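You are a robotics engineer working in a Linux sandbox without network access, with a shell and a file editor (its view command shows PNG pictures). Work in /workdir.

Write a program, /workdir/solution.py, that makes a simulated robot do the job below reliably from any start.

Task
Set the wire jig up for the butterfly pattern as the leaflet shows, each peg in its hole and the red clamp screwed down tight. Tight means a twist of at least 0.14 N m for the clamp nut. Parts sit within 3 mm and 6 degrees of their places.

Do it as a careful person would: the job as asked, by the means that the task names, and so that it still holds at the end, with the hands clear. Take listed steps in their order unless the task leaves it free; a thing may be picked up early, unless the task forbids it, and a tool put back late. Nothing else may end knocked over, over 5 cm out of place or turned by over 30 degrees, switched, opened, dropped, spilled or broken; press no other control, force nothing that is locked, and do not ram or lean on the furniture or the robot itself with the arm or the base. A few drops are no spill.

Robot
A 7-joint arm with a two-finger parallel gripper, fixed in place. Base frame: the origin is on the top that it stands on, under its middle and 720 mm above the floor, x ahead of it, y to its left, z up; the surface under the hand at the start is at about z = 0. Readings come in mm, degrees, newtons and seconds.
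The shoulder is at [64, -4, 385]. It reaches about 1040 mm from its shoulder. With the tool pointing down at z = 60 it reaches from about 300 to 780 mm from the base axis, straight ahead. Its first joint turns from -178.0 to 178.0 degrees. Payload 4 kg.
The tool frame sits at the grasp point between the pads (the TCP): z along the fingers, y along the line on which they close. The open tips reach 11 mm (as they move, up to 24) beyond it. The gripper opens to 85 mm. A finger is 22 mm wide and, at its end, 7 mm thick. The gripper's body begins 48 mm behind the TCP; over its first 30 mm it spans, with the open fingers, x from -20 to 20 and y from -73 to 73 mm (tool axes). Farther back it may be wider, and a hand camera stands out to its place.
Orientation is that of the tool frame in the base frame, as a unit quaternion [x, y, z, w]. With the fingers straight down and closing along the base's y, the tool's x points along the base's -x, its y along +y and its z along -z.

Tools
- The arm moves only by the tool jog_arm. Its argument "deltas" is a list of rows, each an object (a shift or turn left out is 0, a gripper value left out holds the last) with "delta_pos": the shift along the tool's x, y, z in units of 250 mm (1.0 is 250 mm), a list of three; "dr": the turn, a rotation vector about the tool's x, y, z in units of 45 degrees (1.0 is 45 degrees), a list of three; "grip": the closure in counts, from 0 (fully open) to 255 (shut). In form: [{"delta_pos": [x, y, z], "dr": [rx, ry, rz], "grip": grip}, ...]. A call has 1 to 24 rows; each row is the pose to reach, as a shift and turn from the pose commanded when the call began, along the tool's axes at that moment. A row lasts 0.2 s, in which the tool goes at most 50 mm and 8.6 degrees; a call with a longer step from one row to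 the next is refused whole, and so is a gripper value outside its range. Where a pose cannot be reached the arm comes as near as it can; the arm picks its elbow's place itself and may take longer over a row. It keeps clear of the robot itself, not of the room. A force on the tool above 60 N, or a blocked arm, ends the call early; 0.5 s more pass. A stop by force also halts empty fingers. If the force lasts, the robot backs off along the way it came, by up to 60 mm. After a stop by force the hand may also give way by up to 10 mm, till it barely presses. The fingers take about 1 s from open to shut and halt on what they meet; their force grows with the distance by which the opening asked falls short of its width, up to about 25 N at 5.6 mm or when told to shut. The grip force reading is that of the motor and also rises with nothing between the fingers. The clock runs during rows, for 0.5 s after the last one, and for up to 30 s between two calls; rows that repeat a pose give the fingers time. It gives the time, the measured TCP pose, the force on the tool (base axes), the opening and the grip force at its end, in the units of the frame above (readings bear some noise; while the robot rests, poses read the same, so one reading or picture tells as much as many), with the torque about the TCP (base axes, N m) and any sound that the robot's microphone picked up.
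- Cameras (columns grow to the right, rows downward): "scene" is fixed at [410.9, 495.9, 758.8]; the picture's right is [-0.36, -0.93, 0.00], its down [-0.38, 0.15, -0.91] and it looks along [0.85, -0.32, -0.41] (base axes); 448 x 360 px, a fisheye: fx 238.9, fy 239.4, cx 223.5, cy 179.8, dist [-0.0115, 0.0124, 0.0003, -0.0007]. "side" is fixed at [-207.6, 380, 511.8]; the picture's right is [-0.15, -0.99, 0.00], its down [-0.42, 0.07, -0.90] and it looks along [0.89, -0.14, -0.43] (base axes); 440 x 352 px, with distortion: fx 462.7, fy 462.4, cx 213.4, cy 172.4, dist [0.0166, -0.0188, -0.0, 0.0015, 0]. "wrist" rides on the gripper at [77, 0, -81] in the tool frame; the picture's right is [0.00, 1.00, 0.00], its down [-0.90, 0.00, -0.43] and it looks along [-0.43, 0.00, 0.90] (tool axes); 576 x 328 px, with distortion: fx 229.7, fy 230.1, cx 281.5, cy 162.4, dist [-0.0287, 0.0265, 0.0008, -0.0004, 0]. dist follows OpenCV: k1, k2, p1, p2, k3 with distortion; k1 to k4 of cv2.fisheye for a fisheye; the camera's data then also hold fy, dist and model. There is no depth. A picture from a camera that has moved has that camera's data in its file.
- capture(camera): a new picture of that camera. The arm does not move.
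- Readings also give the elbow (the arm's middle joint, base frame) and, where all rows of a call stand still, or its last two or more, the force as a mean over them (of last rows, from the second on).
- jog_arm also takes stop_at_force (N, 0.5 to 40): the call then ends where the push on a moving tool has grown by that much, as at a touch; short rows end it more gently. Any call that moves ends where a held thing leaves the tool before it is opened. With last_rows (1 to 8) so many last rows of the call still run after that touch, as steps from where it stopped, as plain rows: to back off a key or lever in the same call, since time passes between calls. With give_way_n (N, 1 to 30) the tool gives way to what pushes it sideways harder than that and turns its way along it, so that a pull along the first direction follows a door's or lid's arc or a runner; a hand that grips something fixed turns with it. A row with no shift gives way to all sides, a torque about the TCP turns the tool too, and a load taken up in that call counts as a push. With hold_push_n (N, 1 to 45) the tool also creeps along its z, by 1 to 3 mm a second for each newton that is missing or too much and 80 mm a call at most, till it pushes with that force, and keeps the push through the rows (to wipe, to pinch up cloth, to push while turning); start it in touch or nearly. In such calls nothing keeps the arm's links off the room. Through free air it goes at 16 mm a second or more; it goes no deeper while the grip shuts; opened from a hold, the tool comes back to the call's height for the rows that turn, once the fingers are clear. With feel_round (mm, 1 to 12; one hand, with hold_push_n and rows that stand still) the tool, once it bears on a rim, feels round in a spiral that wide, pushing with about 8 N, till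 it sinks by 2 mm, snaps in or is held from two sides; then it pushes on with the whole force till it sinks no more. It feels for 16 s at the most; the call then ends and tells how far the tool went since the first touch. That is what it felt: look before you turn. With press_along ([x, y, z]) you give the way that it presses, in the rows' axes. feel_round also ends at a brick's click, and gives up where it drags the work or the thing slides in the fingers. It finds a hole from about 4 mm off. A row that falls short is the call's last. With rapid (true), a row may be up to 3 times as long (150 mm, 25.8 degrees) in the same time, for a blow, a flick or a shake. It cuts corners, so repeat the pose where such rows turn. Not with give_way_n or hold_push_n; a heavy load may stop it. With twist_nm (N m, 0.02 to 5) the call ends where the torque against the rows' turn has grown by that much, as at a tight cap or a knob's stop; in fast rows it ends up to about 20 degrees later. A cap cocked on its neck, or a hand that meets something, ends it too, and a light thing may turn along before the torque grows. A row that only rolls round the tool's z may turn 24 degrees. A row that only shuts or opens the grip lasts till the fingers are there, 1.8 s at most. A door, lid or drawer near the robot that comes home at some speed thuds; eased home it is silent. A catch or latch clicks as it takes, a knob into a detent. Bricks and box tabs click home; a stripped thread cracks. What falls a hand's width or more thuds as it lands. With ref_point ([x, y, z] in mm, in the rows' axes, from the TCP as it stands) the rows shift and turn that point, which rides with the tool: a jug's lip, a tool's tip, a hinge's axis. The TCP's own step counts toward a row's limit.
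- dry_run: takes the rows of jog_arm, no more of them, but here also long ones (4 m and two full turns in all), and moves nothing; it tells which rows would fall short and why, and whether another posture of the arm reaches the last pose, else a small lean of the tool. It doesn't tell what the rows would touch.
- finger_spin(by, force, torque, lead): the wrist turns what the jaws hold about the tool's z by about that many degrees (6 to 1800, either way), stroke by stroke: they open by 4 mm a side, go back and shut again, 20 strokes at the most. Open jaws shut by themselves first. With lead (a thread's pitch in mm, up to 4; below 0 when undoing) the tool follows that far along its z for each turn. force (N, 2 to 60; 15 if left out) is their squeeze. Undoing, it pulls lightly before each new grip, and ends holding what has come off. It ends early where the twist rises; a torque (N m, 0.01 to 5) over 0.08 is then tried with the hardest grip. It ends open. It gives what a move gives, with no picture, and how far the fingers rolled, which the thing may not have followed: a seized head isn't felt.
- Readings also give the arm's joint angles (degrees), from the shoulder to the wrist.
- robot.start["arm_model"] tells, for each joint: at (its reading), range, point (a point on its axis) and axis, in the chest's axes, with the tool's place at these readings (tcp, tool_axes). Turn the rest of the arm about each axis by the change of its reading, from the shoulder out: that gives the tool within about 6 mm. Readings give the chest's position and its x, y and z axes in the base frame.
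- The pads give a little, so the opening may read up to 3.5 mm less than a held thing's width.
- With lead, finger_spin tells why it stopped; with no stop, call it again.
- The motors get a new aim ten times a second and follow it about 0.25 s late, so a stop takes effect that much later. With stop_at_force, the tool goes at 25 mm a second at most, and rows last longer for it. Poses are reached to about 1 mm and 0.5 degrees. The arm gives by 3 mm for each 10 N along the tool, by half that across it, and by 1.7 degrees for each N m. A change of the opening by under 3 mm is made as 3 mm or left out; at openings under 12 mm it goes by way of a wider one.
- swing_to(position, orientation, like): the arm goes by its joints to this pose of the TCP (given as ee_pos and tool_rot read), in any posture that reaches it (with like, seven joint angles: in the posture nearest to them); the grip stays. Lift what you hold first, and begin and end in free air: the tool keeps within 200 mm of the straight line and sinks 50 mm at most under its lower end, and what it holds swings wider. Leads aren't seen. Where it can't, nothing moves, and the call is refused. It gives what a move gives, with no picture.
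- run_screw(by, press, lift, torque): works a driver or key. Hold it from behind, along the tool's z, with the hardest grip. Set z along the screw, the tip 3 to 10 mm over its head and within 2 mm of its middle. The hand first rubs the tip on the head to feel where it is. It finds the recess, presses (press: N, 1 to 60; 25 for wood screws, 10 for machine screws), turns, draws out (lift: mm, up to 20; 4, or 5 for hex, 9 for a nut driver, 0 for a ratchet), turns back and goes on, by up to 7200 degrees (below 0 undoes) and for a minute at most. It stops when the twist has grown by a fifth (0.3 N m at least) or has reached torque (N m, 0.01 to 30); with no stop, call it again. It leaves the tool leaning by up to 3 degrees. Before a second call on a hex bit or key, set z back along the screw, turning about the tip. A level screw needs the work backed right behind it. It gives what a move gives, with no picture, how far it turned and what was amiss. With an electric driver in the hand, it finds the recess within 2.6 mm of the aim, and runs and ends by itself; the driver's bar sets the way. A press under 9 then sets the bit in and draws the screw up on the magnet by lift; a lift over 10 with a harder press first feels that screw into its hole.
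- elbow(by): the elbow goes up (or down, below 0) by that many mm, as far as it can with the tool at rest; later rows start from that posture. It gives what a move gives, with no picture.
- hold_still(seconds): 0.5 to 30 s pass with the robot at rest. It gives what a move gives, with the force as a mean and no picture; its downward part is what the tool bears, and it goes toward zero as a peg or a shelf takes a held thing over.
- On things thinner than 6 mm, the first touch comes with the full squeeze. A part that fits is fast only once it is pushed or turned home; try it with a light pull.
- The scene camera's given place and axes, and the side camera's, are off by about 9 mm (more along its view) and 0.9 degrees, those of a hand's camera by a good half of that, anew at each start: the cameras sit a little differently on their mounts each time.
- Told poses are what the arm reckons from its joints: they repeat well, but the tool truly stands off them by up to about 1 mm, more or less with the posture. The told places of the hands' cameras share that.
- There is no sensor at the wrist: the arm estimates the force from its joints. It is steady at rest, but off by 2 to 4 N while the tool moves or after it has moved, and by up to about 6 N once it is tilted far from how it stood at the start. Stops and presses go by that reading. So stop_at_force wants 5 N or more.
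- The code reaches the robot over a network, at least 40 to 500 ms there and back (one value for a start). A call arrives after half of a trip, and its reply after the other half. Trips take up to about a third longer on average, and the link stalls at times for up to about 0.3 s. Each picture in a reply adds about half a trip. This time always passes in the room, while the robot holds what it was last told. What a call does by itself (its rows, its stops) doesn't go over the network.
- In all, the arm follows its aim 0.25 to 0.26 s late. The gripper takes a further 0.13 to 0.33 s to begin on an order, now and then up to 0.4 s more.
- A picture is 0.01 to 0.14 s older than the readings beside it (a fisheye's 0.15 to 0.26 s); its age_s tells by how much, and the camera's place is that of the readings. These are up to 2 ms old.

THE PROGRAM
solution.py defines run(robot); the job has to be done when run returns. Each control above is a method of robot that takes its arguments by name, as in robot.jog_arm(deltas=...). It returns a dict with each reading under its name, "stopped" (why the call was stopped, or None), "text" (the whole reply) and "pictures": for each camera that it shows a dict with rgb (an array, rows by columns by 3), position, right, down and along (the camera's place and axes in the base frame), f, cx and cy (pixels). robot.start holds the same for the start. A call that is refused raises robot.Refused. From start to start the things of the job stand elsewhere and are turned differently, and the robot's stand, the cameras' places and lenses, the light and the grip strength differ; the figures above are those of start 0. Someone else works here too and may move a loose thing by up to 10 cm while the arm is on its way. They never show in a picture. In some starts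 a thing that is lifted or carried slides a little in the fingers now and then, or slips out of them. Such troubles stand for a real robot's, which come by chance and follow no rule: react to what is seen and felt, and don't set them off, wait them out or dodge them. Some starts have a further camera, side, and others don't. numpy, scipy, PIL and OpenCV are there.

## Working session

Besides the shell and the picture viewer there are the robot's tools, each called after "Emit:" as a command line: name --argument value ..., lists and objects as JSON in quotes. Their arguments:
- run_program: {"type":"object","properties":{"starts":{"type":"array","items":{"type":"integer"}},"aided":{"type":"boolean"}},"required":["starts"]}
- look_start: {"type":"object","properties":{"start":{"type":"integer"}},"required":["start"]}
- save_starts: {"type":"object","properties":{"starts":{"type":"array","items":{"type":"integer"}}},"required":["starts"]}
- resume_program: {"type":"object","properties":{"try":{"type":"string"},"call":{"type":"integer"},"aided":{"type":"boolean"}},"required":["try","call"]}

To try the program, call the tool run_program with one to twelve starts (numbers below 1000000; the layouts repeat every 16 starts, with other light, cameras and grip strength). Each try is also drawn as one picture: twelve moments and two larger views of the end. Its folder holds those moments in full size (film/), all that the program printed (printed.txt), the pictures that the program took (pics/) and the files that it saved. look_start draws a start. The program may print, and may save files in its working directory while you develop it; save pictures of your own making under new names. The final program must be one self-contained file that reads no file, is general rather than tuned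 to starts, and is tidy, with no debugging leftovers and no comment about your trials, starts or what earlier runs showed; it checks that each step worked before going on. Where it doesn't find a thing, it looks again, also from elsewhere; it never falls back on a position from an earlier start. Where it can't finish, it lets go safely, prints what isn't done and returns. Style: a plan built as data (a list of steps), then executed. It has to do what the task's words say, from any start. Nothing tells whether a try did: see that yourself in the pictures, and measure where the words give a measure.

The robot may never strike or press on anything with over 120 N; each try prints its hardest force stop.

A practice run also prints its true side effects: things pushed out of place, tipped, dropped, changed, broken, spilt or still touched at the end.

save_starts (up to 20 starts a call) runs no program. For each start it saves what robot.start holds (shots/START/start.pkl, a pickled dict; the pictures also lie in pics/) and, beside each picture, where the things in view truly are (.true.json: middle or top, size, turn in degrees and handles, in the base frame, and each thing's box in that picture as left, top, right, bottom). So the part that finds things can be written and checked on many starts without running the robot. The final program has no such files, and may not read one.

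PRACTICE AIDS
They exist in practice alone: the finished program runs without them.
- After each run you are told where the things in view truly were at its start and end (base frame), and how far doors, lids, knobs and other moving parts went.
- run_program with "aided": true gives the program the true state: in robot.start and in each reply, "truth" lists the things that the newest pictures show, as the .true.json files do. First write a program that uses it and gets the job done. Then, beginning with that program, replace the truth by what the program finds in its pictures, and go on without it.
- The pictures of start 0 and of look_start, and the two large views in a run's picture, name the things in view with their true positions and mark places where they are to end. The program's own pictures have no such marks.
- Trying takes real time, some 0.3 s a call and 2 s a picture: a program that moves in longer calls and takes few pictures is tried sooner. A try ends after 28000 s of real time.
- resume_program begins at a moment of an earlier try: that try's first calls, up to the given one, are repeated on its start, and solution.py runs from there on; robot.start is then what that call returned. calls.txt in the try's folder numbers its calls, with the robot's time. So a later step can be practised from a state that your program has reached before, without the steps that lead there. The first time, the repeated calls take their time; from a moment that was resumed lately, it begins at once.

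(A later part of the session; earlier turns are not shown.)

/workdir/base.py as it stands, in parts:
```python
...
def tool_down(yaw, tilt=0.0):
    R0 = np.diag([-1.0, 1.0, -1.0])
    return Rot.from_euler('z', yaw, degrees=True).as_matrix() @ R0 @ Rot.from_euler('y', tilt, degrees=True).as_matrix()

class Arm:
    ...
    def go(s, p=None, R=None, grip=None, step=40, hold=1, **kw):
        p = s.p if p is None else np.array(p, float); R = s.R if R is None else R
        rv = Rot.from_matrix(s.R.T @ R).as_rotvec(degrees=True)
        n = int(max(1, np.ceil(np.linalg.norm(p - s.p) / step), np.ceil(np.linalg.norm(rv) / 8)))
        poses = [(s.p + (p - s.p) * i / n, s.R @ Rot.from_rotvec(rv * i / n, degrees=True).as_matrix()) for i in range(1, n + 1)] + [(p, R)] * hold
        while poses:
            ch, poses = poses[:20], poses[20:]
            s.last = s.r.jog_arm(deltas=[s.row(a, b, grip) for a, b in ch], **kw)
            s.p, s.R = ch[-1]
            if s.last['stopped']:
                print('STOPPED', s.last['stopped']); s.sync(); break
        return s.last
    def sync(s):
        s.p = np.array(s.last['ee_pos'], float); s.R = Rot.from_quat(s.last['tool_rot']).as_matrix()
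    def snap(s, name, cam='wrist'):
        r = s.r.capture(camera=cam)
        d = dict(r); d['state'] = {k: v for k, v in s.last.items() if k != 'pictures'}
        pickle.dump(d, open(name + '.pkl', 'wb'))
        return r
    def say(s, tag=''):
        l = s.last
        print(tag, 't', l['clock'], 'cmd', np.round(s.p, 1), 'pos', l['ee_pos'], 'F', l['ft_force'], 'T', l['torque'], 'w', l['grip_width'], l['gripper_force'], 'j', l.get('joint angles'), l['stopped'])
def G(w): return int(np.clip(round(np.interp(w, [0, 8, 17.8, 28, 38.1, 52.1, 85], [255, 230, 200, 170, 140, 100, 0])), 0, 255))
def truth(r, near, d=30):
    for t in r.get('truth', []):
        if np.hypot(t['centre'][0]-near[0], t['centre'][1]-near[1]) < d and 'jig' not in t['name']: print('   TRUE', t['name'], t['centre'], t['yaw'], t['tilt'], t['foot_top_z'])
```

Emit:
resume_program --try "006_start0" --call 44 --aided true

```text
start 0: the program ran to its end; ended at 272 s after 17 calls; force stops 0; side effects: none; picture: runs/007_start0/film.png
truly, at the start (base frame, mm): large peg middle [705.0, 140.0, 42.0], turned -180.0 degrees; large peg middle [305.0, 140.0, 42.0], turned -180.0 degrees; medium peg middle [763.0, 140.0, 42.0], turned -180.0 degrees; medium peg middle [363.0, 140.0, 42.0], turned -180.0 degrees; medium peg middle [705.0, 198.0, 42.0], turned -180.0 degrees; medium peg middle [305.0, 198.0, 42.0], turned -180.0 degrees; small peg middle [763.0, 198.0, 42.0], turned 180.0 degrees; small peg middle [363.0, 198.0, 42.0], turned 180.0 degrees; small peg middle [705.0, 256.0, 42.0], turned 180.0 degrees; small peg middle [305.0, 256.0, 42.0], turned 180.0 degrees; small peg middle [763.0, 256.0, 42.0], turned 180.0 degrees; small peg middle [363.0, 256.0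, 42.0], turned 180.0 degrees; wire clamp middle [734.0, 68.0, 34.0], turned 180.0 degrees; clamp nut middle [334.0, 68.0, 34.0], turned 180.0 degrees; wire jig plate middle [534.0, 173.0, 43.0], turned 180.0 degrees; wire jig project board middle [534.0, 153.0, 19.0], turned 180.0 degrees
truly, at the end (base frame, mm): large peg middle [705.0, 140.0, 42.0], turned 180.0 degrees; large peg middle [305.0, 140.0, 42.0], turned 180.0 degrees; medium peg middle [763.0, 140.0, 42.0], turned 180.0 degrees; medium peg middle [363.0, 140.0, 42.0], turned 180.0 degrees; medium peg middle [705.0, 198.0, 42.0], turned 180.0 degrees; medium peg middle [305.0, 198.0, 42.0], turned 180.0 degrees; small peg middle [763.0, 198.0, 42.0], turned 180.0 degrees; small peg middle [363.0, 198.0, 42.0], turned 180.0 degrees; small peg middle [705.0, 256.0, 42.0], turned 180.0 degrees; small peg middle [305.0, 256.0, 42.0], turned 180.0 degrees; small peg middle [763.0, 256.0, 42.0], turned 180.0 degrees; small peg middle [363.0, 256.0, 42.0], turned 180.0 degrees; wire clamp middle [534.0, 240.0, 45.0], turned 180.0 degrees; clamp nut middle [534.0, 240.0, 56.0], turned 166.0 degrees; wire jig plate middle [534.0, 173.0, 43.0], turned -180.0 degrees; wire jig project board middle [534.0, 153.0, 19.0], turned 180.0 degrees
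240.0, 45.0] -180.0 0 [40.0, 50.0]
   TRUE clamp nut [534.0, 240.0, 56.0] 168.0 0 [50.0, 62.0]
   >> {'stopped': 'the twist at the wrist rose to the torque asked for', 'clock': 258.1, 'ee_pos': [534.4, 240.6, 74.9], 'tool_rot': [0.925, -0.381, 0.003, 0.005], 'ft_force': [-0.7, 0.2, 0.6], 'mean force': [-0.72, 0.26, 0.53], 'torque': [0.05, -0.11, 0.02], 'grip_width': 32.9, 'gripper_force': 0.0, 'joint angles': [35.3, 54.3, 13.9, 88.7, -16.8, 39.2, -58.7], 'fingers rolled': 16.0, 'strokes': 2}
   TRUE wire clamp [534.0, 240.0, 45.0] -180.0 0 [40.0, 50.0]
   TRUE clamp nut [534.0, 240.0, 56.0] 167.0 0 [50.0, 62.0]
shut t 260.0 cmd [534.4 240.6  74.9] pos [534.4, 240.5, 74.9] F [-0.6, -0.1, 0.6] T [0.13, -0.12, 0.0] w 21.7 25.1 j [35.3, 54.3, 13.9, 88.7, -16.8, 39.2, -58.7] None
turn2 t 261.2 cmd [534.4 240.6  74.9] pos [534.4, 240.4, 74.9] F [-0.2, 0.7, 1.5] T [-0.06, -0.03, 0.09] w 21.7 25.3 j [35.5, 54.3, 14.3, 88.7, -17.4, 39.2, -60.1] None
turn4 t 262.4 cmd [534.4 240.6  74.9] pos [534.4, 240.5, 74.9] F [-0.9, -0.5, 2.1] T [-0.01, -0.09, 0.07] w 21.7 24.7 j [35.8, 54.4, 14.8, 88.8, -18.0, 39.3, -61.5] None
turn6 t 263.5 cmd [534.4 240.6  74.9] pos [534.3, 240.5, 74.9] F [0.7, 0.6, 0.7] T [-0.07, -0.11, 0.13] w 21.7 25.4 j [36.1, 54.4, 15.3, 88.8, -18.7, 39.5, -63.1] None
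turn8 t 264.7 cmd [534.4 240.6  74.9] pos [534.4, 240.3, 74.9] F [0.3, 0.1, 2.1] T [-0.06, 0.02, 0.12] w 22.0 24.4 j [36.3, 54.4, 15.7, 88.8, -19.2, 39.5, -64.4] None
turn10 t 265.9 cmd [534.4 240.6  74.9] pos [534.4, 240.3, 74.9] F [-0.8, 0.9, 0.7] T [-0.14, -0.28, -0.13] w 22.0 25.0 j [36.6, 54.5, 16.2, 88.9, -19.9, 39.6, -66.0] None
turn12 t 267.1 cmd [534.4 240.6  74.9] pos [534.4, 240.1, 74.9] F [-0.3, 0.6, 0.6] T [-0.21, -0.1, 0.09] w 22.0 24.8 j [36.8, 54.5, 16.7, 88.9, -20.5, 39.6, -67.4] None
turn14 t 268.2 cmd [534.4 240.6  74.9] pos [534.4, 240.1, 74.9] F [-1.5, -0.6, 1.7] T [0.08, -0.14, 0.05] w 22.0 24.7 j [37.1, 54.5, 17.1, 89.0, -21.2, 39.7, -68.9] None
   TRUE wire clamp [534.0, 240.0, 45.0] 180.0 0 [40.0, 50.0]
   TRUE clamp nut [534.0, 240.0, 56.0] 166.0 0 [50.0, 62.0]
open t 270.1 cmd [534.4 240.6  74.9] pos [534.4, 240.1, 74.8] F [-0.8, -0.8, 0.3] T [0.12, -0.3, -0.07] w 33.9 0.2 j [37.1, 54.6, 17.2, 89.0, -21.3, 39.7, -69.3] None
   TRUE wire clamp [534.0, 240.0, 45.0] 180.0 0 [40.0, 50.0]
   TRUE clamp nut [534.0, 240.0, 56.0] 166.0 0 [50.0, 62.0]
   TRUE wire clamp [534.0, 240.0, 45.0] 180.0 0 [40.0, 50.0]
   TRUE clamp nut [534.0, 240.0, 56.0] 166.0 0 [50.0, 62.0]
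```

```bash
cd /workdir; ls runs; cat runs/007*/printed.txt | cut -c1-600 | head -8
```

```text
002_start1
003_start0
004_start0
005_start0
006_start0
007_start0
   >> {'stopped': 'the twist at the wrist rose to the torque asked for', 'clock': 245.3, 'ee_pos': [534.2, 240.8, 75.0], 'tool_rot': [0.97, -0.241, 0.005, 0.009], 'ft_force': [1.0, 0.4, 1.5], 'mean force': [0.97, 0.46, 1.52], 'torque': [-0.1, 0.06, -0.08], 'grip_width': 33.6, 'gripper_force': 0.0, 'joint angles': [33.3, 54.1, 10.0, 88.4, -11.2, 38.7, -46.5], 'fingers rolled': 11.0, 'strokes': 2}
   TRUE wire clamp [534.0, 240.0, 45.0] -180.0 0 [40.0, 50.0]
   TRUE clamp nut [534.0, 240.0, 56.0] 168.0 0 [50.0, 62.0]
   >> {'stopped': 'the twist at the wrist rose to the torque asked for', 'clock': 258.1, 'ee_pos': [534.4, 240.6, 74.9], 'tool_rot': [0.925, -0.381, 0.003, 0.005], 'ft_force': [-0.7, 0.2, 0.6], 'mean force': [-0.72, 0.26, 0.53], 'torque': [0.05, -0.11, 0.02], 'grip_width': 32.9, 'gripper_force': 0.0, 'joint angles': [35.3, 54.3, 13.9, 88.7, -16.8, 39.2, -58.7], 'fingers rolled': 16.0, 'strokes': 2}
   TRUE wire clamp [534.0, 240.0, 45.0] -180.0 0 [40.0, 50.0]
   TRUE clamp nut [534.0, 240.0, 56.0] 167.0 0 [50.0, 62.0]
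shut t 260.0 cmd [534.4 240.6  74.9] pos [534.4, 240.5, 74.9] F [-0.6, -0.1, 0.6] T [0.13, -0.12, 0.0] w 21.7 25.1 j [35.3, 54.3, 13.9, 88.7, -16.8, 39.2, -58.7] None
turn2 t 261.2 cmd [534.4 240.6  74.9] pos [534.4, 240.4, 74.9] F [-0.2, 0.7, 1.5] T [-0.06, -0.03, 0.09] w 21.7 25.3 j [35.5, 54.3, 14.3, 88.7, -17.4, 39.2, -60.1] None
```

```bash
cd /workdir; cat > exp5.py <<'EOF'
def brief(r):
    print('   >>', {k: v for k, v in r.items() if k not in ('text', 'truth', 'pictures', 'elbow', 'chest position', 'chest axes', 'joint angles', 'ft_force')})
def run(robot):
    a = Arm(robot)
    d = np.array([534, 240])
    print([t for t in robot.start['truth'] if 'nut' in t['name']])
    for tq in (0.14, 0.2, 0.3, 0.5, 1.0):
        r = robot.finger_spin(by=90, force=15, torque=tq, lead=1.0); a.last = r; print(tq); brief(r); a.sync(); truth(a.snap(f's'), d)
    R0 = a.R
    for g in (G(34), 255, G(34), 255):
        a.go(R=R0, grip=G(34), hold=2); a.go(grip=g, hold=2); T = []
        for k in range(1, 7):
            a.go(R=R0 @ Rot.from_euler('z', 4 * k, degrees=True).as_matrix(), hold=3); T.append(a.last['torque'][2])
        print(g, T, np.mean(T)); a.go(grip=G(34), hold=2); print('  after opening', a.last['torque'])
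    truth(a.snap(f't'), d)
    a.go([*a.p[:2], 110], hold=2)
EOF
cat base.py exp5.py > solution.py
```

```text
(no output)
```

Emit:
resume_program --try "006_start0" --call 44 --aided true

```text
start 0: the program ran to its end; ended at 355 s after 48 calls; force stops 0; side effects: none; picture: runs/008_start0/film.png
truly, at the start (base frame, mm): large peg middle [705.0, 140.0, 42.0], turned -180.0 degrees; large peg middle [305.0, 140.0, 42.0], turned -180.0 degrees; medium peg middle [763.0, 140.0, 42.0], turned -180.0 degrees; medium peg middle [363.0, 140.0, 42.0], turned -180.0 degrees; medium peg middle [705.0, 198.0, 42.0], turned -180.0 degrees; medium peg middle [305.0, 198.0, 42.0], turned -180.0 degrees; small peg middle [763.0, 198.0, 42.0], turned 180.0 degrees; small peg middle [363.0, 198.0, 42.0], turned 180.0 degrees; small peg middle [705.0, 256.0, 42.0], turned 180.0 degrees; small peg middle [305.0, 256.0, 42.0], turned 180.0 degrees; small peg middle [763.0, 256.0, 42.0], turned 180.0 degrees; small peg middle [363.0, 256.0, 42.0], turned 180.0 degrees; wire clamp middle [734.0, 68.0, 34.0], turned 180.0 degrees; clamp nut middle [334.0, 68.0, 34.0], turned 180.0 degrees; wire jig plate middle [534.0, 173.0, 43.0], turned 180.0 degrees; wire jig project board middle [534.0, 153.0, 19.0], turned 180.0 degrees
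truly, at the end (base frame, mm): large peg middle [705.0, 140.0, 42.0], turned 180.0 degrees; large peg middle [305.0, 140.0, 42.0], turned 180.0 degrees; medium peg middle [763.0, 140.0, 42.0], turned 180.0 degrees; medium peg middle [363.0, 140.0, 42.0], turned 180.0 degrees; medium peg middle [705.0, 198.0, 42.0], turned 180.0 degrees; medium peg middle [305.0, 198.0, 42.0], turned 180.0 degrees; small peg middle [363.0, 198.0, 42.0], turned 180.0 degrees; small peg middle [705.0, 256.0, 42.0], turned 180.0 degrees; small peg middle [305.0, 256.0, 42.0], turned 180.0 degrees; small peg middle [363.0, 256.0, 42.0], turned 180.0 degrees; wire clamp middle [534.0, 241.0, 45.0], turned 180.0 degrees; clamp nut middle [534.0, 240.0, 56.0], turned 162.0 degrees; wire jig plate middle [534.0, 173.0, 43.0], turned -180.0 degrees; wire jig project board middle [534.0, 153.0, 19.0], turned 180.0 degrees; wire jig leaflet middle [601.0, -117.0, 133.0], turned -179.0 degrees
ue asked for', 'clock': 245.0, 'ee_pos': [534.1, 240.9, 75.0], 'tool_rot': [0.984, -0.177, 0.004, 0.009], 'mean force': [-0.38, 1.33, 0.63], 'torque': [-0.16, -0.16, -0.09], 'grip_width': 33.6, 'gripper_force': 0.0, 'fingers rolled': 12.0, 'strokes': 2}
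   TRUE wire clamp [534.0, 240.0, 45.0] -180.0 0 [40.0, 50.0]
   TRUE clamp nut [534.0, 240.0, 56.0] 174.0 0 [50.0, 62.0]
0.2
   >> {'stopped': 'the twist at the wrist rose to the torque asked for', 'clock': 258.1, 'ee_pos': [534.0, 240.7, 74.9], 'tool_rot': [0.921, -0.389, 0.006, 0.004], 'mean force': [0.02, 0.89, -0.51], 'torque': [-0.14, -0.01, -0.01], 'grip_width': 32.9, 'gripper_force': 0.1, 'fingers rolled': 16.0, 'strokes': 2}
   TRUE wire clamp [534.0, 240.0, 45.0] -180.0 0 [40.0, 50.0]
   TRUE clamp nut [534.0, 240.0, 56.0] 167.0 0 [50.0, 62.0]
0.3
   >> {'stopped': None, 'clock': 267.5, 'ee_pos': [533.9, 240.7, 74.7], 'tool_rot': [-0.38, 0.925, -0.007, 0.0], 'mean force': [-0.52, 0.65, 0.94], 'torque': [-0.22, -0.13, 0.01], 'grip_width': 32.9, 'gripper_force': 0.1, 'fingers rolled': 90.0, 'strokes': 2}
   TRUE wire clamp [534.0, 240.0, 45.0] 180.0 0 [40.0, 50.0]
   TRUE clamp nut [534.0, 240.0, 56.0] 165.0 0 [50.0, 62.0]
0.5
   >> {'stopped': None, 'clock': 282.1, 'ee_pos': [534.0, 241.0, 74.7], 'tool_rot': [-0.126, 0.992, -0.007, 0.0], 'mean force': [0.09, 0.85, -0.47], 'torque': [-0.07, -0.07, -0.02], 'grip_width': 32.9, 'gripper_force': 0.0, 'fingers rolled': 90.0, 'strokes': 2}
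   TRUE wire clamp [534.0, 240.0, 45.0] 180.0 0 [40.0, 50.0]
   TRUE clamp nut [534.0, 240.0, 56.0] 164.0 0 [50.0, 62.0]
1.0
   >> {'stopped': None, 'clock': 303.3, 'ee_pos': [533.8, 240.8, 74.8], 'tool_rot': [-0.379, 0.925, -0.007, -0.006], 'mean force': [0.79, 0.94, -0.5], 'torque': [-0.16, 0.08, -0.03], 'grip_width': 32.9, 'gripper_force': 0.0, 'fingers rolled': 90.0, 'strokes': 2}
   TRUE wire clamp [534.0, 241.0, 45.0] 180.0 0 [40.0, 50.0]
   TRUE clamp nut [534.0, 240.0, 56.0] 164.0 0 [50.0, 62.0]
152 [-0.06, -0.14, -0.05, -0.06, -0.09, -0.16] -0.09333333333333334
  after opening [-0.09, -0.27, -0.16]
255 [0.16, 0.1, 0.0, 0.03, 0.02, -0.09] 0.036666666666666674
  after opening [-0.02, -0.07, -0.07]
152 [0.04, 0.09, -0.15, 0.02, -0.11, 0.12] 0.001666666666666668
  after opening [-0.19, -0.02, 0.12]
255 [0.03, 0.12, -0.16, 0.15, 0.01, -0.01] 0.02333333333333333
  after opening [-0.07, -0.1, 0.06]
   TRUE wire clamp [534.0, 241.0, 45.0] 180.0 0 [40.0, 50.0]
   TRUE clamp nut [534.0, 240.0, 56.0] 162.0 0 [50.0, 62.0]
```

```bash
cd /workdir; cat runs/008*/printed.txt | cut -c1-600 | grep -v 'wire clamp'
```

```text
[{'name': 'clamp nut', 'centre': [534.0, 240.0, 56.0], 'size': [22.0, 22.0, 12.0], 'yaw': -174.0, 'tilt': 0, 'foot_top_z': [50.0, 62.0]}]
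0.14
   >> {'stopped': 'the twist at the wrist rose to the torque asked for', 'clock': 245.0, 'ee_pos': [534.1, 240.9, 75.0], 'tool_rot': [0.984, -0.177, 0.004, 0.009], 'mean force': [-0.38, 1.33, 0.63], 'torque': [-0.16, -0.16, -0.09], 'grip_width': 33.6, 'gripper_force': 0.0, 'fingers rolled': 12.0, 'strokes': 2}
   TRUE clamp nut [534.0, 240.0, 56.0] 174.0 0 [50.0, 62.0]
0.2
   >> {'stopped': 'the twist at the wrist rose to the torque asked for', 'clock': 258.1, 'ee_pos': [534.0, 240.7, 74.9], 'tool_rot': [0.921, -0.389, 0.006, 0.004], 'mean force': [0.02, 0.89, -0.51], 'torque': [-0.14, -0.01, -0.01], 'grip_width': 32.9, 'gripper_force': 0.1, 'fingers rolled': 16.0, 'strokes': 2}
   TRUE clamp nut [534.0, 240.0, 56.0] 167.0 0 [50.0, 62.0]
0.3
   >> {'stopped': None, 'clock': 267.5, 'ee_pos': [533.9, 240.7, 74.7], 'tool_rot': [-0.38, 0.925, -0.007, 0.0], 'mean force': [-0.52, 0.65, 0.94], 'torque': [-0.22, -0.13, 0.01], 'grip_width': 32.9, 'gripper_force': 0.1, 'fingers rolled': 90.0, 'strokes': 2}
   TRUE clamp nut [534.0, 240.0, 56.0] 165.0 0 [50.0, 62.0]
0.5
   >> {'stopped': None, 'clock': 282.1, 'ee_pos': [534.0, 241.0, 74.7], 'tool_rot': [-0.126, 0.992, -0.007, 0.0], 'mean force': [0.09, 0.85, -0.47], 'torque': [-0.07, -0.07, -0.02], 'grip_width': 32.9, 'gripper_force': 0.0, 'fingers rolled': 90.0, 'strokes': 2}
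   TRUE clamp nut [534.0, 240.0, 56.0] 164.0 0 [50.0, 62.0]
1.0
   >> {'stopped': None, 'clock': 303.3, 'ee_pos': [533.8, 240.8, 74.8], 'tool_rot': [-0.379, 0.925, -0.007, -0.006], 'mean force': [0.79, 0.94, -0.5], 'torque': [-0.16, 0.08, -0.03], 'grip_width': 32.9, 'gripper_force': 0.0, 'fingers rolled': 90.0, 'strokes': 2}
   TRUE clamp nut [534.0, 240.0, 56.0] 164.0 0 [50.0, 62.0]
152 [-0.06, -0.14, -0.05, -0.06, -0.09, -0.16] -0.09333333333333334
  after opening [-0.09, -0.27, -0.16]
255 [0.16, 0.1, 0.0, 0.03, 0.02, -0.09] 0.036666666666666674
  after opening [-0.02, -0.07, -0.07]
152 [0.04, 0.09, -0.15, 0.02, -0.11, 0.12] 0.001666666666666668
  after opening [-0.19, -0.02, 0.12]
255 [0.03, 0.12, -0.16, 0.15, 0.01, -0.01] 0.02333333333333333
  after opening [-0.07, -0.1, 0.06]
   TRUE clamp nut [534.0, 240.0, 56.0] 162.0 0 [50.0, 62.0]
```

```bash
cd /workdir; cat > exp6.py <<'EOF'
def things(r): return [t for t in r.get('truth', [])]
def inhand(a, tag):
    l = a.last; R = Rot.from_quat(l['tool_rot']).as_matrix(); p = np.array(l['ee_pos'])
    T = [t for t in things(l) if 'jig' not in t['name']]
    if not T: print(tag, 'no truth'); return
    t = min(T, key=lambda t: np.linalg.norm(np.array(t['centre']) - p - R @ [0, 0, 24]))
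    print(f"  {tag:6s} t{l['clock']:.0f} pos {l['ee_pos']} w {l['grip_width']} gf {l['gripper_force']} | {t['name']} {np.round(R.T @ (np.array(t['centre']) - p), 1)} yaw {t['yaw']} tilt {t['tilt']}", {k: v for k, v in l.items() if 'sound' in k or 'heard' in k})
def stance(P):
    r = np.hypot(P[0] - 60, P[1]); yaw = np.degrees(np.arctan2(P[1], P[0] - 60)) - 180
    return yaw, float(np.degrees(np.arcsin(np.clip((r - 700) / 310, 0, 1))))
def look(a, at, yaw, tilt, dist, name):
    R = tool_down(yaw, tilt)
    cam = np.array(at, float) - dist * (R @ np.array([-0.43, 0, 0.9]) - 0.15 * R @ np.array([-0.9, 0, -0.43]))
    a.go(cam - R @ np.array([77, 0, -81]), R, hold=2); return a.snap(name)
def run(robot):
    a = Arm(robot)
    known = {}
    def note(r):
        for t in things(r):
            if 'jig' in t['name']:
                if t['name'] in known and (np.linalg.norm(np.subtract(known[t['name']]['centre'], t['centre'])) > 0.5): print('MOVED', known[t['name']], t)
                known[t['name']] = t
    note(robot.start)
    nut = [t for t in things(robot.start) if 'nut' in t['name']][0]['centre']
    C = np.array([nut[0] + 200, nut[1] + 91, 40.0])
    a.go([*a.p[:2], 390]); a.go([450, 130, 390]); a.snap('s0')
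    sg = -1 if a.last['joint angles'][6] > 0 else 1
    a.go(R=tool_down(90 * sg)); a.go(R=tool_down(180 * sg)); a.say('turned'); a.snap('s1')
    for i, (y, t, d) in enumerate([(-180, 10, 260), (-95, 0, 200), (-180, 28, 200), (-265, 10, 200), (-180, -15, 200)]):
        note(look(a, C, y, t, d, f'c{i}'))
    a.say('cal')
    F = lambda sx, sy: np.array([C[0] + sx, C[1] + sy])
    pegs = [((171,-19),28,(-60,-30)), ((-229,-19),28,(60,-30)), ((229,-19),18,(0,-10)), ((-171,-19),18,(0,30)), ((171,39),18,(40,50)), ((-229,39),18,(-40,50)),
            ((229,39),12,(20,-50)), ((-171,39),12,(-20,-50)), ((171,97),12,(40,10)), ((-229,97),12,(-40,10)), ((229,97),12,(80,10)), ((-171,97),12,(-80,10))]
    jobs = [(F(*s), w, F(*d), 48.5, 18) for s, w, d in pegs] + [(F(200,-91), 18.1, F(0,81), 35.5, 19.5), (F(-200,-91), 22, F(0,81), 35, 19.5)]
    Z = np.array([0, 0, 1.0])
    for i, (s, w, d, gz, deep) in enumerate(jobs):
        print('JOB', i, s, w, d)
        yaw, lean = stance(s)
        if i >= 12: yaw, lean = -180, 0
        R = tool_down(yaw, lean); g = np.array([*s, gz]) - R[:, 2] * deep
        a.go(g + 48 * Z, R, grip=G(w + 16), hold=2); r = a.snap(f'a{i}'); note(r)
        near = [t for t in things(r) if 'jig' not in t['name'] and np.hypot(*(t['centre'][:2] - s)) < 3]
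        if not near:
            print('NOT THERE', [(t['name'], t['centre'], t['yaw'], t['tilt']) for t in things(r)]); continue
        a.go(g, hold=2); a.go(grip=255, hold=0); inhand(a, 'shut')
        r = a.go(g + 16 * Z, step=6, hold=0); inhand(a, 'pull')
        if not r['stopped']: r = a.go(g + 48 * Z, hold=0); inhand(a, 'up')
        R2 = tool_down(stance(d)[0] if i < 12 else -180, lean)
        dz = 2 if i < 12 else 11 if i == 12 else 28
        e = np.array([*d, gz + dz]) - R2[:, 2] * deep
        if not r['stopped']: r = a.go([*e[:2], g[2] + 52], R2, hold=0); inhand(a, 'carry')
        if not r['stopped']: r = a.go(e + (17 if i < 12 else 26 if i == 12 else 10) * Z, hold=2); inhand(a, 'over')
        if r['stopped']:
            print(r['text']); robot.hold_still(seconds=1.5); a.go([*a.p[:2], 200], grip=0); r = a.snap(f'lost{i}'); print([(t['name'], t['centre'], t['yaw'], t['tilt']) for t in things(r)]); continue
        r = a.snap(f'e{i}'); note(r)
        a.go(e - 4 * Z, step=3, stop_at_force=7, hold=0); inhand(a, 'in')
        if a.p[2] > e[2] + 2.5:
            r = a.go(hold=2, hold_push_n=10, feel_round=4, press_along=(a.R.T @ -Z).tolist()); a.sync(); inhand(a, 'felt'); print('   ', r.get('the tool went since the first touch'))
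        a.go(grip=G(w + 12), hold=0)
        a.go([*a.p[:2], 116], hold=1); r = a.snap(f'h{i}')
        truth(r, d, 8)
    look(a, C, -180, 10, 260, 'end')
EOF
python3 - <<'EOF'
s=open('/workdir/base.py').read()
s=s.replace("print('STOPPED', s.last['stopped'])","print('STOPPED', s.last['stopped'][:110 if 'as was asked' not in s.last['stopped'] else 18])")
open('/workdir/base.py','w').write(s)
EOF
cat base.py exp6.py > solution.py
```

```text
(no output)
```

Emit:
run_program --starts '[1,2,5,13]' --aided true

```text
start 1: the program ran to its end; ended at 326 s after 199 calls; force stops 0; side effects: none; picture: runs/009_start1/film.png
truly, at the start (base frame, mm): large peg middle [655.0, 140.0, 42.0], turned -180.0 degrees; large peg middle [255.0, 140.0, 42.0], turned -180.0 degrees; medium peg middle [713.0, 140.0, 42.0], turned -180.0 degrees; medium peg middle [313.0, 140.0, 42.0], turned -180.0 degrees; medium peg middle [655.0, 198.0, 42.0], turned -180.0 degrees; medium peg middle [255.0, 198.0, 42.0], turned -180.0 degrees; small peg middle [713.0, 198.0, 42.0], turned 180.0 degrees; small peg middle [313.0, 198.0, 42.0], turned 180.0 degrees; small peg middle [655.0, 256.0, 42.0], turned 180.0 degrees; small peg middle [255.0, 256.0, 42.0], turned 180.0 degrees; small peg middle [713.0, 256.0, 42.0], turned 180.0 degrees; small peg middle [313.0, 256.0, 42.0], turned 180.0 degrees; wire clamp middle [684.0, 68.0, 34.0], turned 180.0 degrees; clamp nut middle [284.0, 68.0, 34.0], turned 180.0 degrees; wire jig leaflet middle [495.0, -117.0, 133.0], turned 179.0 degrees; wire jig plate middle [484.0, 173.0, 43.0], turned 180.0 degrees
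truly, at the end (base frame, mm): large peg middle [423.0, 127.0, 44.0], turned -173.0 degrees; large peg middle [543.0, 128.0, 44.0], turned 161.0 degrees; medium peg middle [483.0, 148.0, 44.0], turned -172.0 degrees; medium peg middle [483.0, 187.0, 44.0], turned 177.0 degrees; medium peg middle [522.0, 208.0, 44.0], turned -173.0 degrees; medium peg middle [442.0, 207.0, 44.0], turned 165.0 degrees; small peg middle [503.0, 108.0, 44.0], turned -174.0 degrees; small peg middle [463.0, 107.0, 44.0], turned 156.0 degrees; small peg middle [522.0, 168.0, 44.0], turned 176.0 degrees; small peg middle [442.0, 167.0, 44.0], turned 151.0 degrees; small peg middle [562.0, 168.0, 44.0], turned 177.0 degrees; small peg middle [402.0, 167.0, 44.0], turned 160.0 degrees; wire clamp middle [688.0, 67.0, 34.0], turned -150.0 degrees; clamp nut middle [265.0, 59.0, 30.0], turned 157.0 degrees; wire jig plate middle [483.0, 172.0, 43.0], turned -179.0 degrees; wire jig project board middle [484.0, 153.0, 19.0], turned 180.0 degrees
mall peg', [503.0, 108.0, 44.0], -174.0, 0), ('small peg', [463.0, 107.0, 44.0], 156.0, 0), ('small peg', [522.0, 168.0, 44.0], 176.0, 0), ('small peg', [442.0, 167.0, 44.0], 151.0, 0), ('small peg', [562.0, 168.0, 44.0], 177.0, 0), ('small peg', [402.0, 167.0, 44.0], 160.0, 0), ('wire clamp', [688.0, 67.0, 34.0], -150.0, 0), ('clamp nut', [284.0, 68.0, 34.0], 180.0, 0), ('wire jig plate', [483.0, 172.0, 43.0], -179.0, 0), ('wire jig leaflet', [495.0, -117.0, 133.0], 179.0, 0)]
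JOB 13 [284.  68.] 22 [484. 240.]
  shut   t317 pos [284.5, 69.0, 55.1] w 22.0 gf 31.0 | clamp nut [-0.5 -0.  21.1] yaw -180.0 tilt 0 {}
  pull   t319 pos [285.4, 70.5, 71.9] w 22.0 gf 30.7 | clamp nut [-0.5  0.4 20.9] yaw -179.0 tilt 0 {}
STOPPED stopped in row 1: the arm was blocked (upper arm on something outside); the commanded pose is now the measured
  up     t320 pos [279.0, 74.1, 84.7] w 22.0 gf 31.0 | clamp nut [-0.8  0.1 21.7] yaw -179.0 tilt 1 {}
clock: 319.8
ee_pos: [279.0, 74.1, 84.7]
tool_rot: [1.0, 0.008, -0.004, -0.001]
ft_force: [1.2, 1.0, -0.6]
torque: [-0.21, 0.35, -0.02]
grip_width: 22.0
gripper_force: 31.0
joint angles: [-26.8, 76.1, -76.1, 145.1, 92.8, 70.4, -116.2]
elbow: [418.9, -192.9, 492.0]
joints allow a turn about the tool's z of: [60.0, -290.0]
the upper arm leant on something, up to 57 N
chest position: [0.1, -0.0, 384.8]
chest axes: [[1.0, -0.0001, 0.0], [0.0001, 1.0, 0.0], [0.0, 0.0, 1.0]]
hardest press of base, trunk or arm so far: 50 N
stops so far: 1
stopped in row 1: the arm was blocked (upper arm on something outside); the commanded pose is now the measured one
STOPPED stopped in row 3: the arm was blocked (upper arm on something outside); the commanded pose is now the measured
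[('large peg', [423.0, 127.0, 44.0], -173.0, 0), ('large peg', [543.0, 128.0, 44.0], 161.0, 0), ('medium peg', [483.0, 148.0, 44.0], -172.0, 0), ('medium peg', [483.0, 187.0, 44.0], 177.0, 0), ('medium peg', [522.0, 208.0, 44.0], -173.0, 0), ('medium peg', [442.0, 207.0, 44.0], 165.0, 0), ('small peg', [503.0, 108.0, 44.0], -174.0, 0), ('small peg', [463.0, 107.0, 44.0], 156.0, 0), ('small peg', [522.0, 168.0, 44.0], 176.0, 0), ('small peg', [442.0, 167.0, 44.0], 151.0, 0), ('small peg', [562.0, 168.0, 44.0], 177.0, 0), ('small peg', [402.0, 167.0, 44.0], 160.0, 0), ('wire clamp', [688.0, 67.0, 34.0], -150.0, 0), ('clamp nut', [265.0, 59.0, 30.0], 157.0, 180), ('wire jig plate', [483.0, 172.0, 43.0], -179.0, 0), ('wire jig project board', [484.0, 153.0, 19.0], 180.0, 0)]

start 2: the program ran to its end; ended at 356 s after 214 calls; force stops 0; side effects: none; picture: runs/009_start2/film.png
truly, at the start (base frame, mm): large peg middle [655.0, 190.0, 42.0], turned -180.0 degrees; large peg middle [255.0, 190.0, 42.0], turned -180.0 degrees; medium peg middle [713.0, 190.0, 42.0], turned -180.0 degrees; medium peg middle [313.0, 190.0, 42.0], turned -180.0 degrees; medium peg middle [655.0, 248.0, 42.0], turned -180.0 degrees; medium peg middle [255.0, 248.0, 42.0], turned -180.0 degrees; small peg middle [713.0, 248.0, 42.0], turned 180.0 degrees; small peg middle [313.0, 248.0, 42.0], turned 180.0 degrees; small peg middle [655.0, 306.0, 42.0], turned 180.0 degrees; small peg middle [255.0, 306.0, 42.0], turned 180.0 degrees; small peg middle [713.0, 306.0, 42.0], turned 180.0 degrees; small peg middle [313.0, 306.0, 42.0], turned 180.0 degrees; wire clamp middle [684.0, 118.0, 34.0], turned 180.0 degrees; clamp nut middle [284.0, 118.0, 34.0],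 turned 180.0 degrees; wire jig leaflet middle [484.0, -69.0, 133.0], turned 180.0 degrees; wire jig project board middle [484.0, 203.0, 19.0], turned 180.0 degrees
truly, at the end (base frame, mm): large peg middle [423.0, 176.0, 44.0], turned -171.0 degrees; large peg middle [542.0, 177.0, 44.0], turned 156.0 degrees; medium peg middle [482.0, 196.0, 44.0], turned -169.0 degrees; medium peg middle [482.0, 237.0, 44.0], turned 180.0 degrees; medium peg middle [522.0, 256.0, 44.0], turned -174.0 degrees; medium peg middle [442.0, 256.0, 44.0], turned 162.0 degrees; small peg middle [502.0, 156.0, 44.0], turned 177.0 degrees; small peg middle [462.0, 156.0, 44.0], turned 157.0 degrees; small peg middle [522.0, 217.0, 44.0], turned 178.0 degrees; small peg middle [442.0, 216.0, 44.0], turned 150.0 degrees; small peg middle [562.0, 217.0, 44.0], turned 178.0 degrees; small peg middle [402.0, 216.0, 44.0], turned 163.0 degrees; wire clamp middle [482.0, 287.0, 45.0], turned -180.0 degrees; clamp nut middle [482.0, 287.0, 62.0], turned -180.0 degrees; wire jig plate middle [482.0, 220.0, 43.0], turned -180.0 degrees; wire jig project board middle [484.0, 203.0, 19.0], turned -180.0 degrees
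ilt 0 {}
STOPPED stopped in row 4: 
  in     t298 pos [404.5, 219.4, 80.6] w 12.1 gf 28.3 | small peg [-0.7  0.1 24.6] yaw 162.0 tilt 0 {}
STOPPED stopped in row 3: it sank and bears again, or is held from two sides; the commanded pose is now the measured o
  felt   t305 pos [402.5, 216.1, 68.3] w 12.1 gf 27.4 | small peg [-0.8 -0.2 24.3] yaw 163.0 tilt 1 {}
    [-2.0, -3.3, -12.0]
   TRUE small peg [402.0, 216.0, 44.0] 163.0 0 [28.0, 60.0]
JOB 12 [684. 118.] 18.1 [484. 290.]
  shut   t313 pos [684.4, 118.2, 54.3] w 18.0 gf 27.9 | wire clamp [-0.4 -0.8 20.3] yaw -180.0 tilt 0 {}
  pull   t314 pos [683.9, 118.3, 70.8] w 18.0 gf 27.4 | wire clamp [ 0.1  0.3 20.8] yaw -180.0 tilt 0 {}
  up     t315 pos [683.0, 117.8, 102.1] w 18.0 gf 27.5 | wire clamp [ 0.1 -0.2 20.1] yaw -180.0 tilt 0 {}
  carry  t317 pos [484.1, 289.2, 106.4] w 18.0 gf 27.4 | wire clamp [-0.1 -0.8 20.4] yaw 180.0 tilt 0 {}
  over   t318 pos [484.0, 289.8, 91.7] w 18.0 gf 27.6 | wire clamp [ 0.  -0.2 20.7] yaw -180.0 tilt 0 {}
STOPPED stopped in row 5: 
  in     t320 pos [484.9, 289.9, 86.3] w 18.0 gf 28.3 | wire clamp [-0.9 -0.1 20.3] yaw -180.0 tilt 0 {}
STOPPED stopped in row 3: it sank and bears again, or is held from two sides; the commanded pose is now the measured o
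  felt   t326 pos [482.5, 286.9, 65.4] w 18.0 gf 27.8 | wire clamp [-0.6 -0.1 20.4] yaw 180.0 tilt 0 {}
    [-2.2, -3.0, -21.0]
   TRUE wire clamp [482.0, 287.0, 45.0] 180.0 0 [40.0, 50.0]
JOB 13 [284. 118.] 22 [484. 290.]
  shut   t335 pos [284.1, 117.9, 54.0] w 22.0 gf 28.4 | clamp nut [-0.1 -0.1 20. ] yaw -180.0 tilt 0 {}
  pull   t336 pos [284.6, 117.6, 70.3] w 22.0 gf 28.0 | clamp nut [-0.6 -0.4 20.3] yaw 180.0 tilt 0 {}
  up     t337 pos [284.0, 118.0, 102.7] w 22.0 gf 27.8 | clamp nut [ 0.   0.  19.7] yaw -180.0 tilt 0 {}
  carry  t339 pos [484.0, 289.7, 106.1] w 22.0 gf 27.5 | clamp nut [ 0.  -0.4 20.1] yaw -180.0 tilt 1 {}
  over   t340 pos [484.3, 289.9, 92.6] w 22.0 gf 27.8 | clamp nut [-0.3 -0.1 19.6] yaw 180.0 tilt 0 {}
STOPPED stopped in row 4: 
  in     t342 pos [484.1, 289.7, 87.1] w 22.0 gf 27.5 | clamp nut [-0.1 -0.3 20.1] yaw 180.0 tilt 0 {}
STOPPED stopped in row 3: it sank and bears again, or is held from two sides; the commanded pose is now the measured o
  felt   t352 pos [482.1, 287.2, 81.5] w 22.0 gf 27.7 | clamp nut [-0.1 -0.  19.5] yaw -180.0 tilt 0 {}
    [-2.1, -2.5, -5.5]
   TRUE wire clamp [482.0, 287.0, 45.0] -180.0 0 [40.0, 50.0]
   TRUE clamp nut [482.0, 287.0, 62.0] -180.0 0 [56.0, 68.0]

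start 5: the program ran to its end; ended at 319 s after 207 calls; force stops 0; side effects: none; picture: runs/009_start5/film.png
truly, at the start (base frame, mm): large peg middle [705.0, 190.0, 42.0], turned -180.0 degrees; large peg middle [305.0, 190.0, 42.0], turned -180.0 degrees; medium peg middle [763.0, 190.0, 42.0], turned -180.0 degrees; medium peg middle [363.0, 190.0, 42.0], turned -180.0 degrees; medium peg middle [705.0, 248.0, 42.0], turned -180.0 degrees; medium peg middle [305.0, 248.0, 42.0], turned -180.0 degrees; small peg middle [763.0, 248.0, 42.0], turned 180.0 degrees; small peg middle [363.0, 248.0, 42.0], turned 180.0 degrees; small peg middle [705.0, 306.0, 42.0], turned 180.0 degrees; small peg middle [305.0, 306.0, 42.0], turned 180.0 degrees; small peg middle [763.0, 306.0, 42.0], turned 180.0 degrees; small peg middle [363.0, 306.0, 42.0], turned 180.0 degrees; wire clamp middle [734.0, 118.0, 34.0], turned 180.0 degrees; clamp nut middle [334.0, 118.0, 34.0], turned 180.0 degrees; wire jig leaflet middle [569.0, -61.0, 133.0], turned 180.0 degrees; wire jig plate middle [534.0, 223.0, 43.0], turned 180.0 degrees
truly, at the end (base frame, mm): large peg middle [472.0, 178.0, 44.0], turned -171.0 degrees; large peg middle [592.0, 176.0, 44.0], turned 163.0 degrees; medium peg middle [532.0, 197.0, 44.0], turned -173.0 degrees; medium peg middle [532.0, 237.0, 44.0], turned 175.0 degrees; medium peg middle [572.0, 256.0, 44.0], turned -178.0 degrees; medium peg middle [492.0, 258.0, 44.0], turned 166.0 degrees; small peg middle [551.0, 157.0, 44.0], turned 178.0 degrees; small peg middle [511.0, 157.0, 44.0], turned 159.0 degrees; small peg middle [572.0, 217.0, 44.0], turned 177.0 degrees; small peg middle [492.0, 217.0, 44.0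], turned 156.0 degrees; small peg middle [612.0, 216.0, 44.0], turned 177.0 degrees; small peg middle [452.0, 218.0, 44.0], turned 164.0 degrees; wire clamp middle [533.0, 287.0, 45.0], turned 180.0 degrees; clamp nut middle [334.0, 117.0, 34.0], turned 179.0 degrees; wire jig plate middle [532.0, 221.0, 43.0], turned 179.0 degrees; wire jig project board middle [534.0, 203.0, 19.0], turned -180.0 degrees
34.1 | wire clamp [ 0.   1.6 20. ] yaw -180.0 tilt 0 {}
  carry  t283 pos [533.9, 289.6, 106.9] w 17.8 gf 33.8 | wire clamp [ 0.1  0.6 19.9] yaw -180.0 tilt 0 {}
  over   t284 pos [534.1, 290.0, 91.7] w 17.8 gf 33.8 | wire clamp [ 0.9  1.  19.7] yaw -180.0 tilt 0 {}
STOPPED stopped in row 5: 
  in     t286 pos [533.9, 290.2, 85.2] w 17.8 gf 33.7 | wire clamp [ 0.1  1.2 20.2] yaw -180.0 tilt 0 {}
  felt   t304 pos [532.0, 287.3, 65.1] w 17.8 gf 33.9 | wire clamp [ 0.8  0.8 19.1] yaw 180.0 tilt 2 {}
    [-1.5, -2.4, 0.3]
   TRUE wire clamp [533.0, 287.0, 45.0] 180.0 0 [40.0, 50.0]
JOB 13 [334. 118.] 22 [534. 290.]
MOVED {'name': 'wire jig plate', 'centre': [532.0, 222.0, 43.0], 'size': [200.0, 168.0, 37.0], 'yaw': 179.0, 'tilt': 0, 'foot_top_z': [24.0, 61.0]} {'name': 'wire jig plate', 'centre': [532.0, 221.0, 43.0], 'size': [200.0, 168.0, 37.0], 'yaw': 179.0, 'tilt': 0, 'foot_top_z': [24.0, 61.0]}
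  shut   t312 pos [331.4, 114.0, 64.0] w 0.0 gf 24.1 | clamp nut [ 2.7 -3.  30. ] yaw 178.0 tilt 0 {}
STOPPED stopped in row 3: the held thing left the tool; the commanded pose is now the measured one
  pull   t313 pos [330.4, 108.7, 69.2] w 0.0 gf 26.6 | clamp nut [ 4.1 -8.9 35. ] yaw 179.0 tilt 0 {}
clock: 313.4
ee_pos: [330.4, 108.7, 69.2]
tool_rot: [1.0, 0.002, -0.006, 0.009]
ft_force: [0.8, 1.0, -2.2]
torque: [-0.12, 0.08, -0.04]
grip_width: 0.0
gripper_force: 26.6
joint angles: [27.0, 42.9, 6.2, 135.5, -51.8, 4.5, 29.5]
elbow: [317.9, 126.1, 692.2]
joints allow a turn about the tool's z of: [230.0, -280.0]
chest position: [0.1, -0.1, 384.9]
chest axes: [[1.0, 0.0, 0.0], [0.0, 1.0, 0.0], [0.0, 0.0, 1.0]]
stopped in row 3: the held thing left the tool; the commanded pose is now the measured one
[('large peg', [472.0, 178.0, 44.0], -171.0, 0), ('large peg', [592.0, 176.0, 44.0], 163.0, 0), ('medium peg', [532.0, 197.0, 44.0], -173.0, 0), ('medium peg', [532.0, 237.0, 44.0], 175.0, 0), ('medium peg', [572.0, 256.0, 44.0], -178.0, 0), ('medium peg', [492.0, 258.0, 44.0], 166.0, 0), ('small peg', [551.0, 157.0, 44.0], 178.0, 0), ('small peg', [511.0, 157.0, 44.0], 159.0, 0), ('small peg', [572.0, 217.0, 44.0], 177.0, 0), ('small peg', [492.0, 217.0, 44.0], 156.0, 0), ('small peg', [612.0, 216.0, 44.0], 177.0, 0), ('small peg', [452.0, 218.0, 44.0], 164.0, 0), ('wire clamp', [533.0, 287.0, 45.0], 180.0, 0), ('clamp nut', [334.0, 117.0, 34.0], 179.0, 0), ('wire jig plate', [532.0, 221.0, 43.0], 179.0, 0), ('wire jig project board', [534.0, 203.0, 19.0], -180.0, 0)]

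start 13: the program ran to its end; ended at 377 s after 210 calls; force stops 0; side effects: none; picture: runs/009_start13/film.png
truly, at the start (base frame, mm): large peg middle [705.0, 140.0, 42.0], turned -180.0 degrees; large peg middle [305.0, 140.0, 42.0], turned -180.0 degrees; medium peg middle [763.0, 140.0, 42.0], turned -180.0 degrees; medium peg middle [363.0, 140.0, 42.0], turned -180.0 degrees; medium peg middle [705.0, 198.0, 42.0], turned -180.0 degrees; medium peg middle [305.0, 198.0, 42.0], turned -180.0 degrees; small peg middle [763.0, 198.0, 42.0], turned 180.0 degrees; small peg middle [363.0, 198.0, 42.0], turned 180.0 degrees; small peg middle [705.0, 256.0, 42.0], turned 180.0 degrees; small peg middle [305.0, 256.0, 42.0], turned 180.0 degrees; small peg middle [763.0, 256.0, 42.0], turned 180.0 degrees; small peg middle [363.0, 256.0, 42.0], turned 180.0 degrees; wire clamp middle [734.0, 68.0, 34.0], turned 180.0 degrees; clamp nut middle [334.0, 68.0, 34.0], turned 180.0 degrees; wire jig plate middle [534.0, 173.0, 43.0], turned 180.0 degrees; wire jig project board middle [534.0, 153.0, 19.0], turned 180.0 degrees
truly, at the end (base frame, mm): large peg middle [472.0, 126.0, 44.0], turned -175.0 degrees; large peg middle [591.0, 125.0, 44.0], turned 164.0 degrees; medium peg middle [532.0, 146.0, 44.0], turned -174.0 degrees; medium peg middle [532.0, 186.0, 44.0], turned 176.0 degrees; medium peg middle [572.0, 205.0, 44.0], turned -172.0 degrees; medium peg middle [492.0, 206.0, 44.0], turned 159.0 degrees; small peg middle [551.0, 105.0, 44.0], turned 178.0 degrees; small peg middle [511.0, 106.0, 44.0], turned 162.0 degrees; small peg middle [572.0, 165.0, 44.0], turned 171.0 degrees; small peg middle [492.0, 166.0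, 44.0], turned 155.0 degrees; small peg middle [612.0, 165.0, 44.0], turned 176.0 degrees; small peg middle [452.0, 166.0, 44.0], turned 160.0 degrees; wire clamp middle [532.0, 237.0, 45.0], turned -180.0 degrees; clamp nut middle [533.0, 236.0, 62.0], turned -180.0 degrees; wire jig plate middle [532.0, 169.0, 43.0], turned 179.0 degrees; wire jig project board middle [534.0, 153.0, 19.0], turned 180.0 degrees
167.2, 70.1] w 12.0 gf 27.1 | small peg [-0.1 -0.3 26.1] yaw 160.0 tilt 1 {}
    [-2.4, -2.1, -12.4]
   TRUE small peg [452.0, 167.0, 44.0] 160.0 0 [28.0, 60.0]
JOB 12 [734.  68.] 18.1 [534. 240.]
MOVED {'name': 'wire jig plate', 'centre': [532.0, 169.0, 43.0], 'size': [200.0, 168.0, 37.0], 'yaw': 179.0, 'tilt': 0, 'foot_top_z': [24.0, 61.0]} {'name': 'wire jig plate', 'centre': [532.0, 170.0, 43.0], 'size': [200.0, 168.0, 37.0], 'yaw': 179.0, 'tilt': 0, 'foot_top_z': [24.0, 61.0]}
  shut   t330 pos [733.9, 67.6, 54.8] w 17.9 gf 26.8 | wire clamp [ 0.1 -0.4 20.8] yaw -180.0 tilt 0 {}
  pull   t331 pos [734.3, 67.6, 70.1] w 17.9 gf 26.8 | wire clamp [-0.3 -0.4 21.1] yaw -180.0 tilt 0 {}
  up     t332 pos [734.0, 67.5, 102.6] w 17.9 gf 26.4 | wire clamp [ 0.  -0.5 20.6] yaw -180.0 tilt 0 {}
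  carry  t334 pos [533.9, 239.9, 107.1] w 17.9 gf 26.8 | wire clamp [ 0.1 -0.1 20.1] yaw 180.0 tilt 0 {}
  over   t336 pos [533.8, 239.5, 92.1] w 17.9 gf 27.2 | wire clamp [ 0.2 -0.5 20.1] yaw -180.0 tilt 0 {}
STOPPED stopped in row 5: 
  in     t338 pos [534.2, 239.7, 86.4] w 17.9 gf 26.6 | wire clamp [-0.2 -0.3 20.4] yaw -180.0 tilt 0 {}
STOPPED stopped in row 3: it sank and bears again, or is held from two sides; the commanded pose is now the measured o
  felt   t346 pos [532.4, 236.7, 65.6] w 17.9 gf 26.9 | wire clamp [ 0.5 -0.3 20.6] yaw 180.0 tilt 0 {}
    [-2.3, -3.3, -21.0]
   TRUE wire clamp [533.0, 237.0, 45.0] 180.0 0 [40.0, 50.0]
JOB 13 [334.  68.] 22 [534. 240.]
  shut   t356 pos [333.3, 68.4, 54.1] w 22.1 gf 26.6 | clamp nut [ 0.6  0.4 20.1] yaw -180.0 tilt 0 {}
  pull   t357 pos [334.1, 67.9, 70.8] w 22.1 gf 26.7 | clamp nut [ 0.8 -0.1 20.8] yaw 180.0 tilt 0 {}
  up     t358 pos [333.4, 68.1, 101.6] w 22.1 gf 26.7 | clamp nut [ 0.5  0.1 20.6] yaw -180.0 tilt 0 {}
  carry  t360 pos [533.9, 240.6, 105.9] w 22.1 gf 26.9 | clamp nut [ 1.1 -0.4 19.9] yaw -180.0 tilt 0 {}
  over   t362 pos [533.4, 240.0, 92.2] w 22.1 gf 26.3 | clamp nut [ 0.5  0.  20.2] yaw 180.0 tilt 0 {}
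STOPPED stopped in row 5: 
  in     t364 pos [533.6, 240.1, 87.3] w 22.1 gf 26.4 | clamp nut [ 0.3  0.1 20.3] yaw 180.0 tilt 0 {}
STOPPED stopped in row 3: it sank and bears again, or is held from two sides; the commanded pose is now the measured o
  felt   t370 pos [531.5, 236.1, 81.8] w 22.1 gf 26.3 | clamp nut [ 1.3  0.2 19.8] yaw -180.0 tilt 0 {}
    [-2.5, -4.1, -5.4]
   TRUE wire clamp [532.0, 237.0, 45.0] -180.0 0 [40.0, 50.0]
   TRUE clamp nut [533.0, 236.0, 62.0] -180.0 0 [56.0, 68.0]
```

```bash
cd /workdir; ls runs; for r in runs/009* runs/01[0-2]*; do echo == $r; grep -v -e '^  shut' -e '^  pull' -e '^  up' -e '^  carry' -e 'STOPPED stopped in row [0-9]*:*$' $r/printed.txt | cut -c1-170 | head -0; done
```

```text
002_start1
003_start0
004_start0
005_start0
006_start0
007_start0
008_start0
009_start1
009_start13
009_start2
009_start5
== runs/009_start1
== runs/009_start13
== runs/009_start2
== runs/009_start5
== runs/01[0-2]*grep: runs/01[0-2]*/printed.txt: No such file or directory
```

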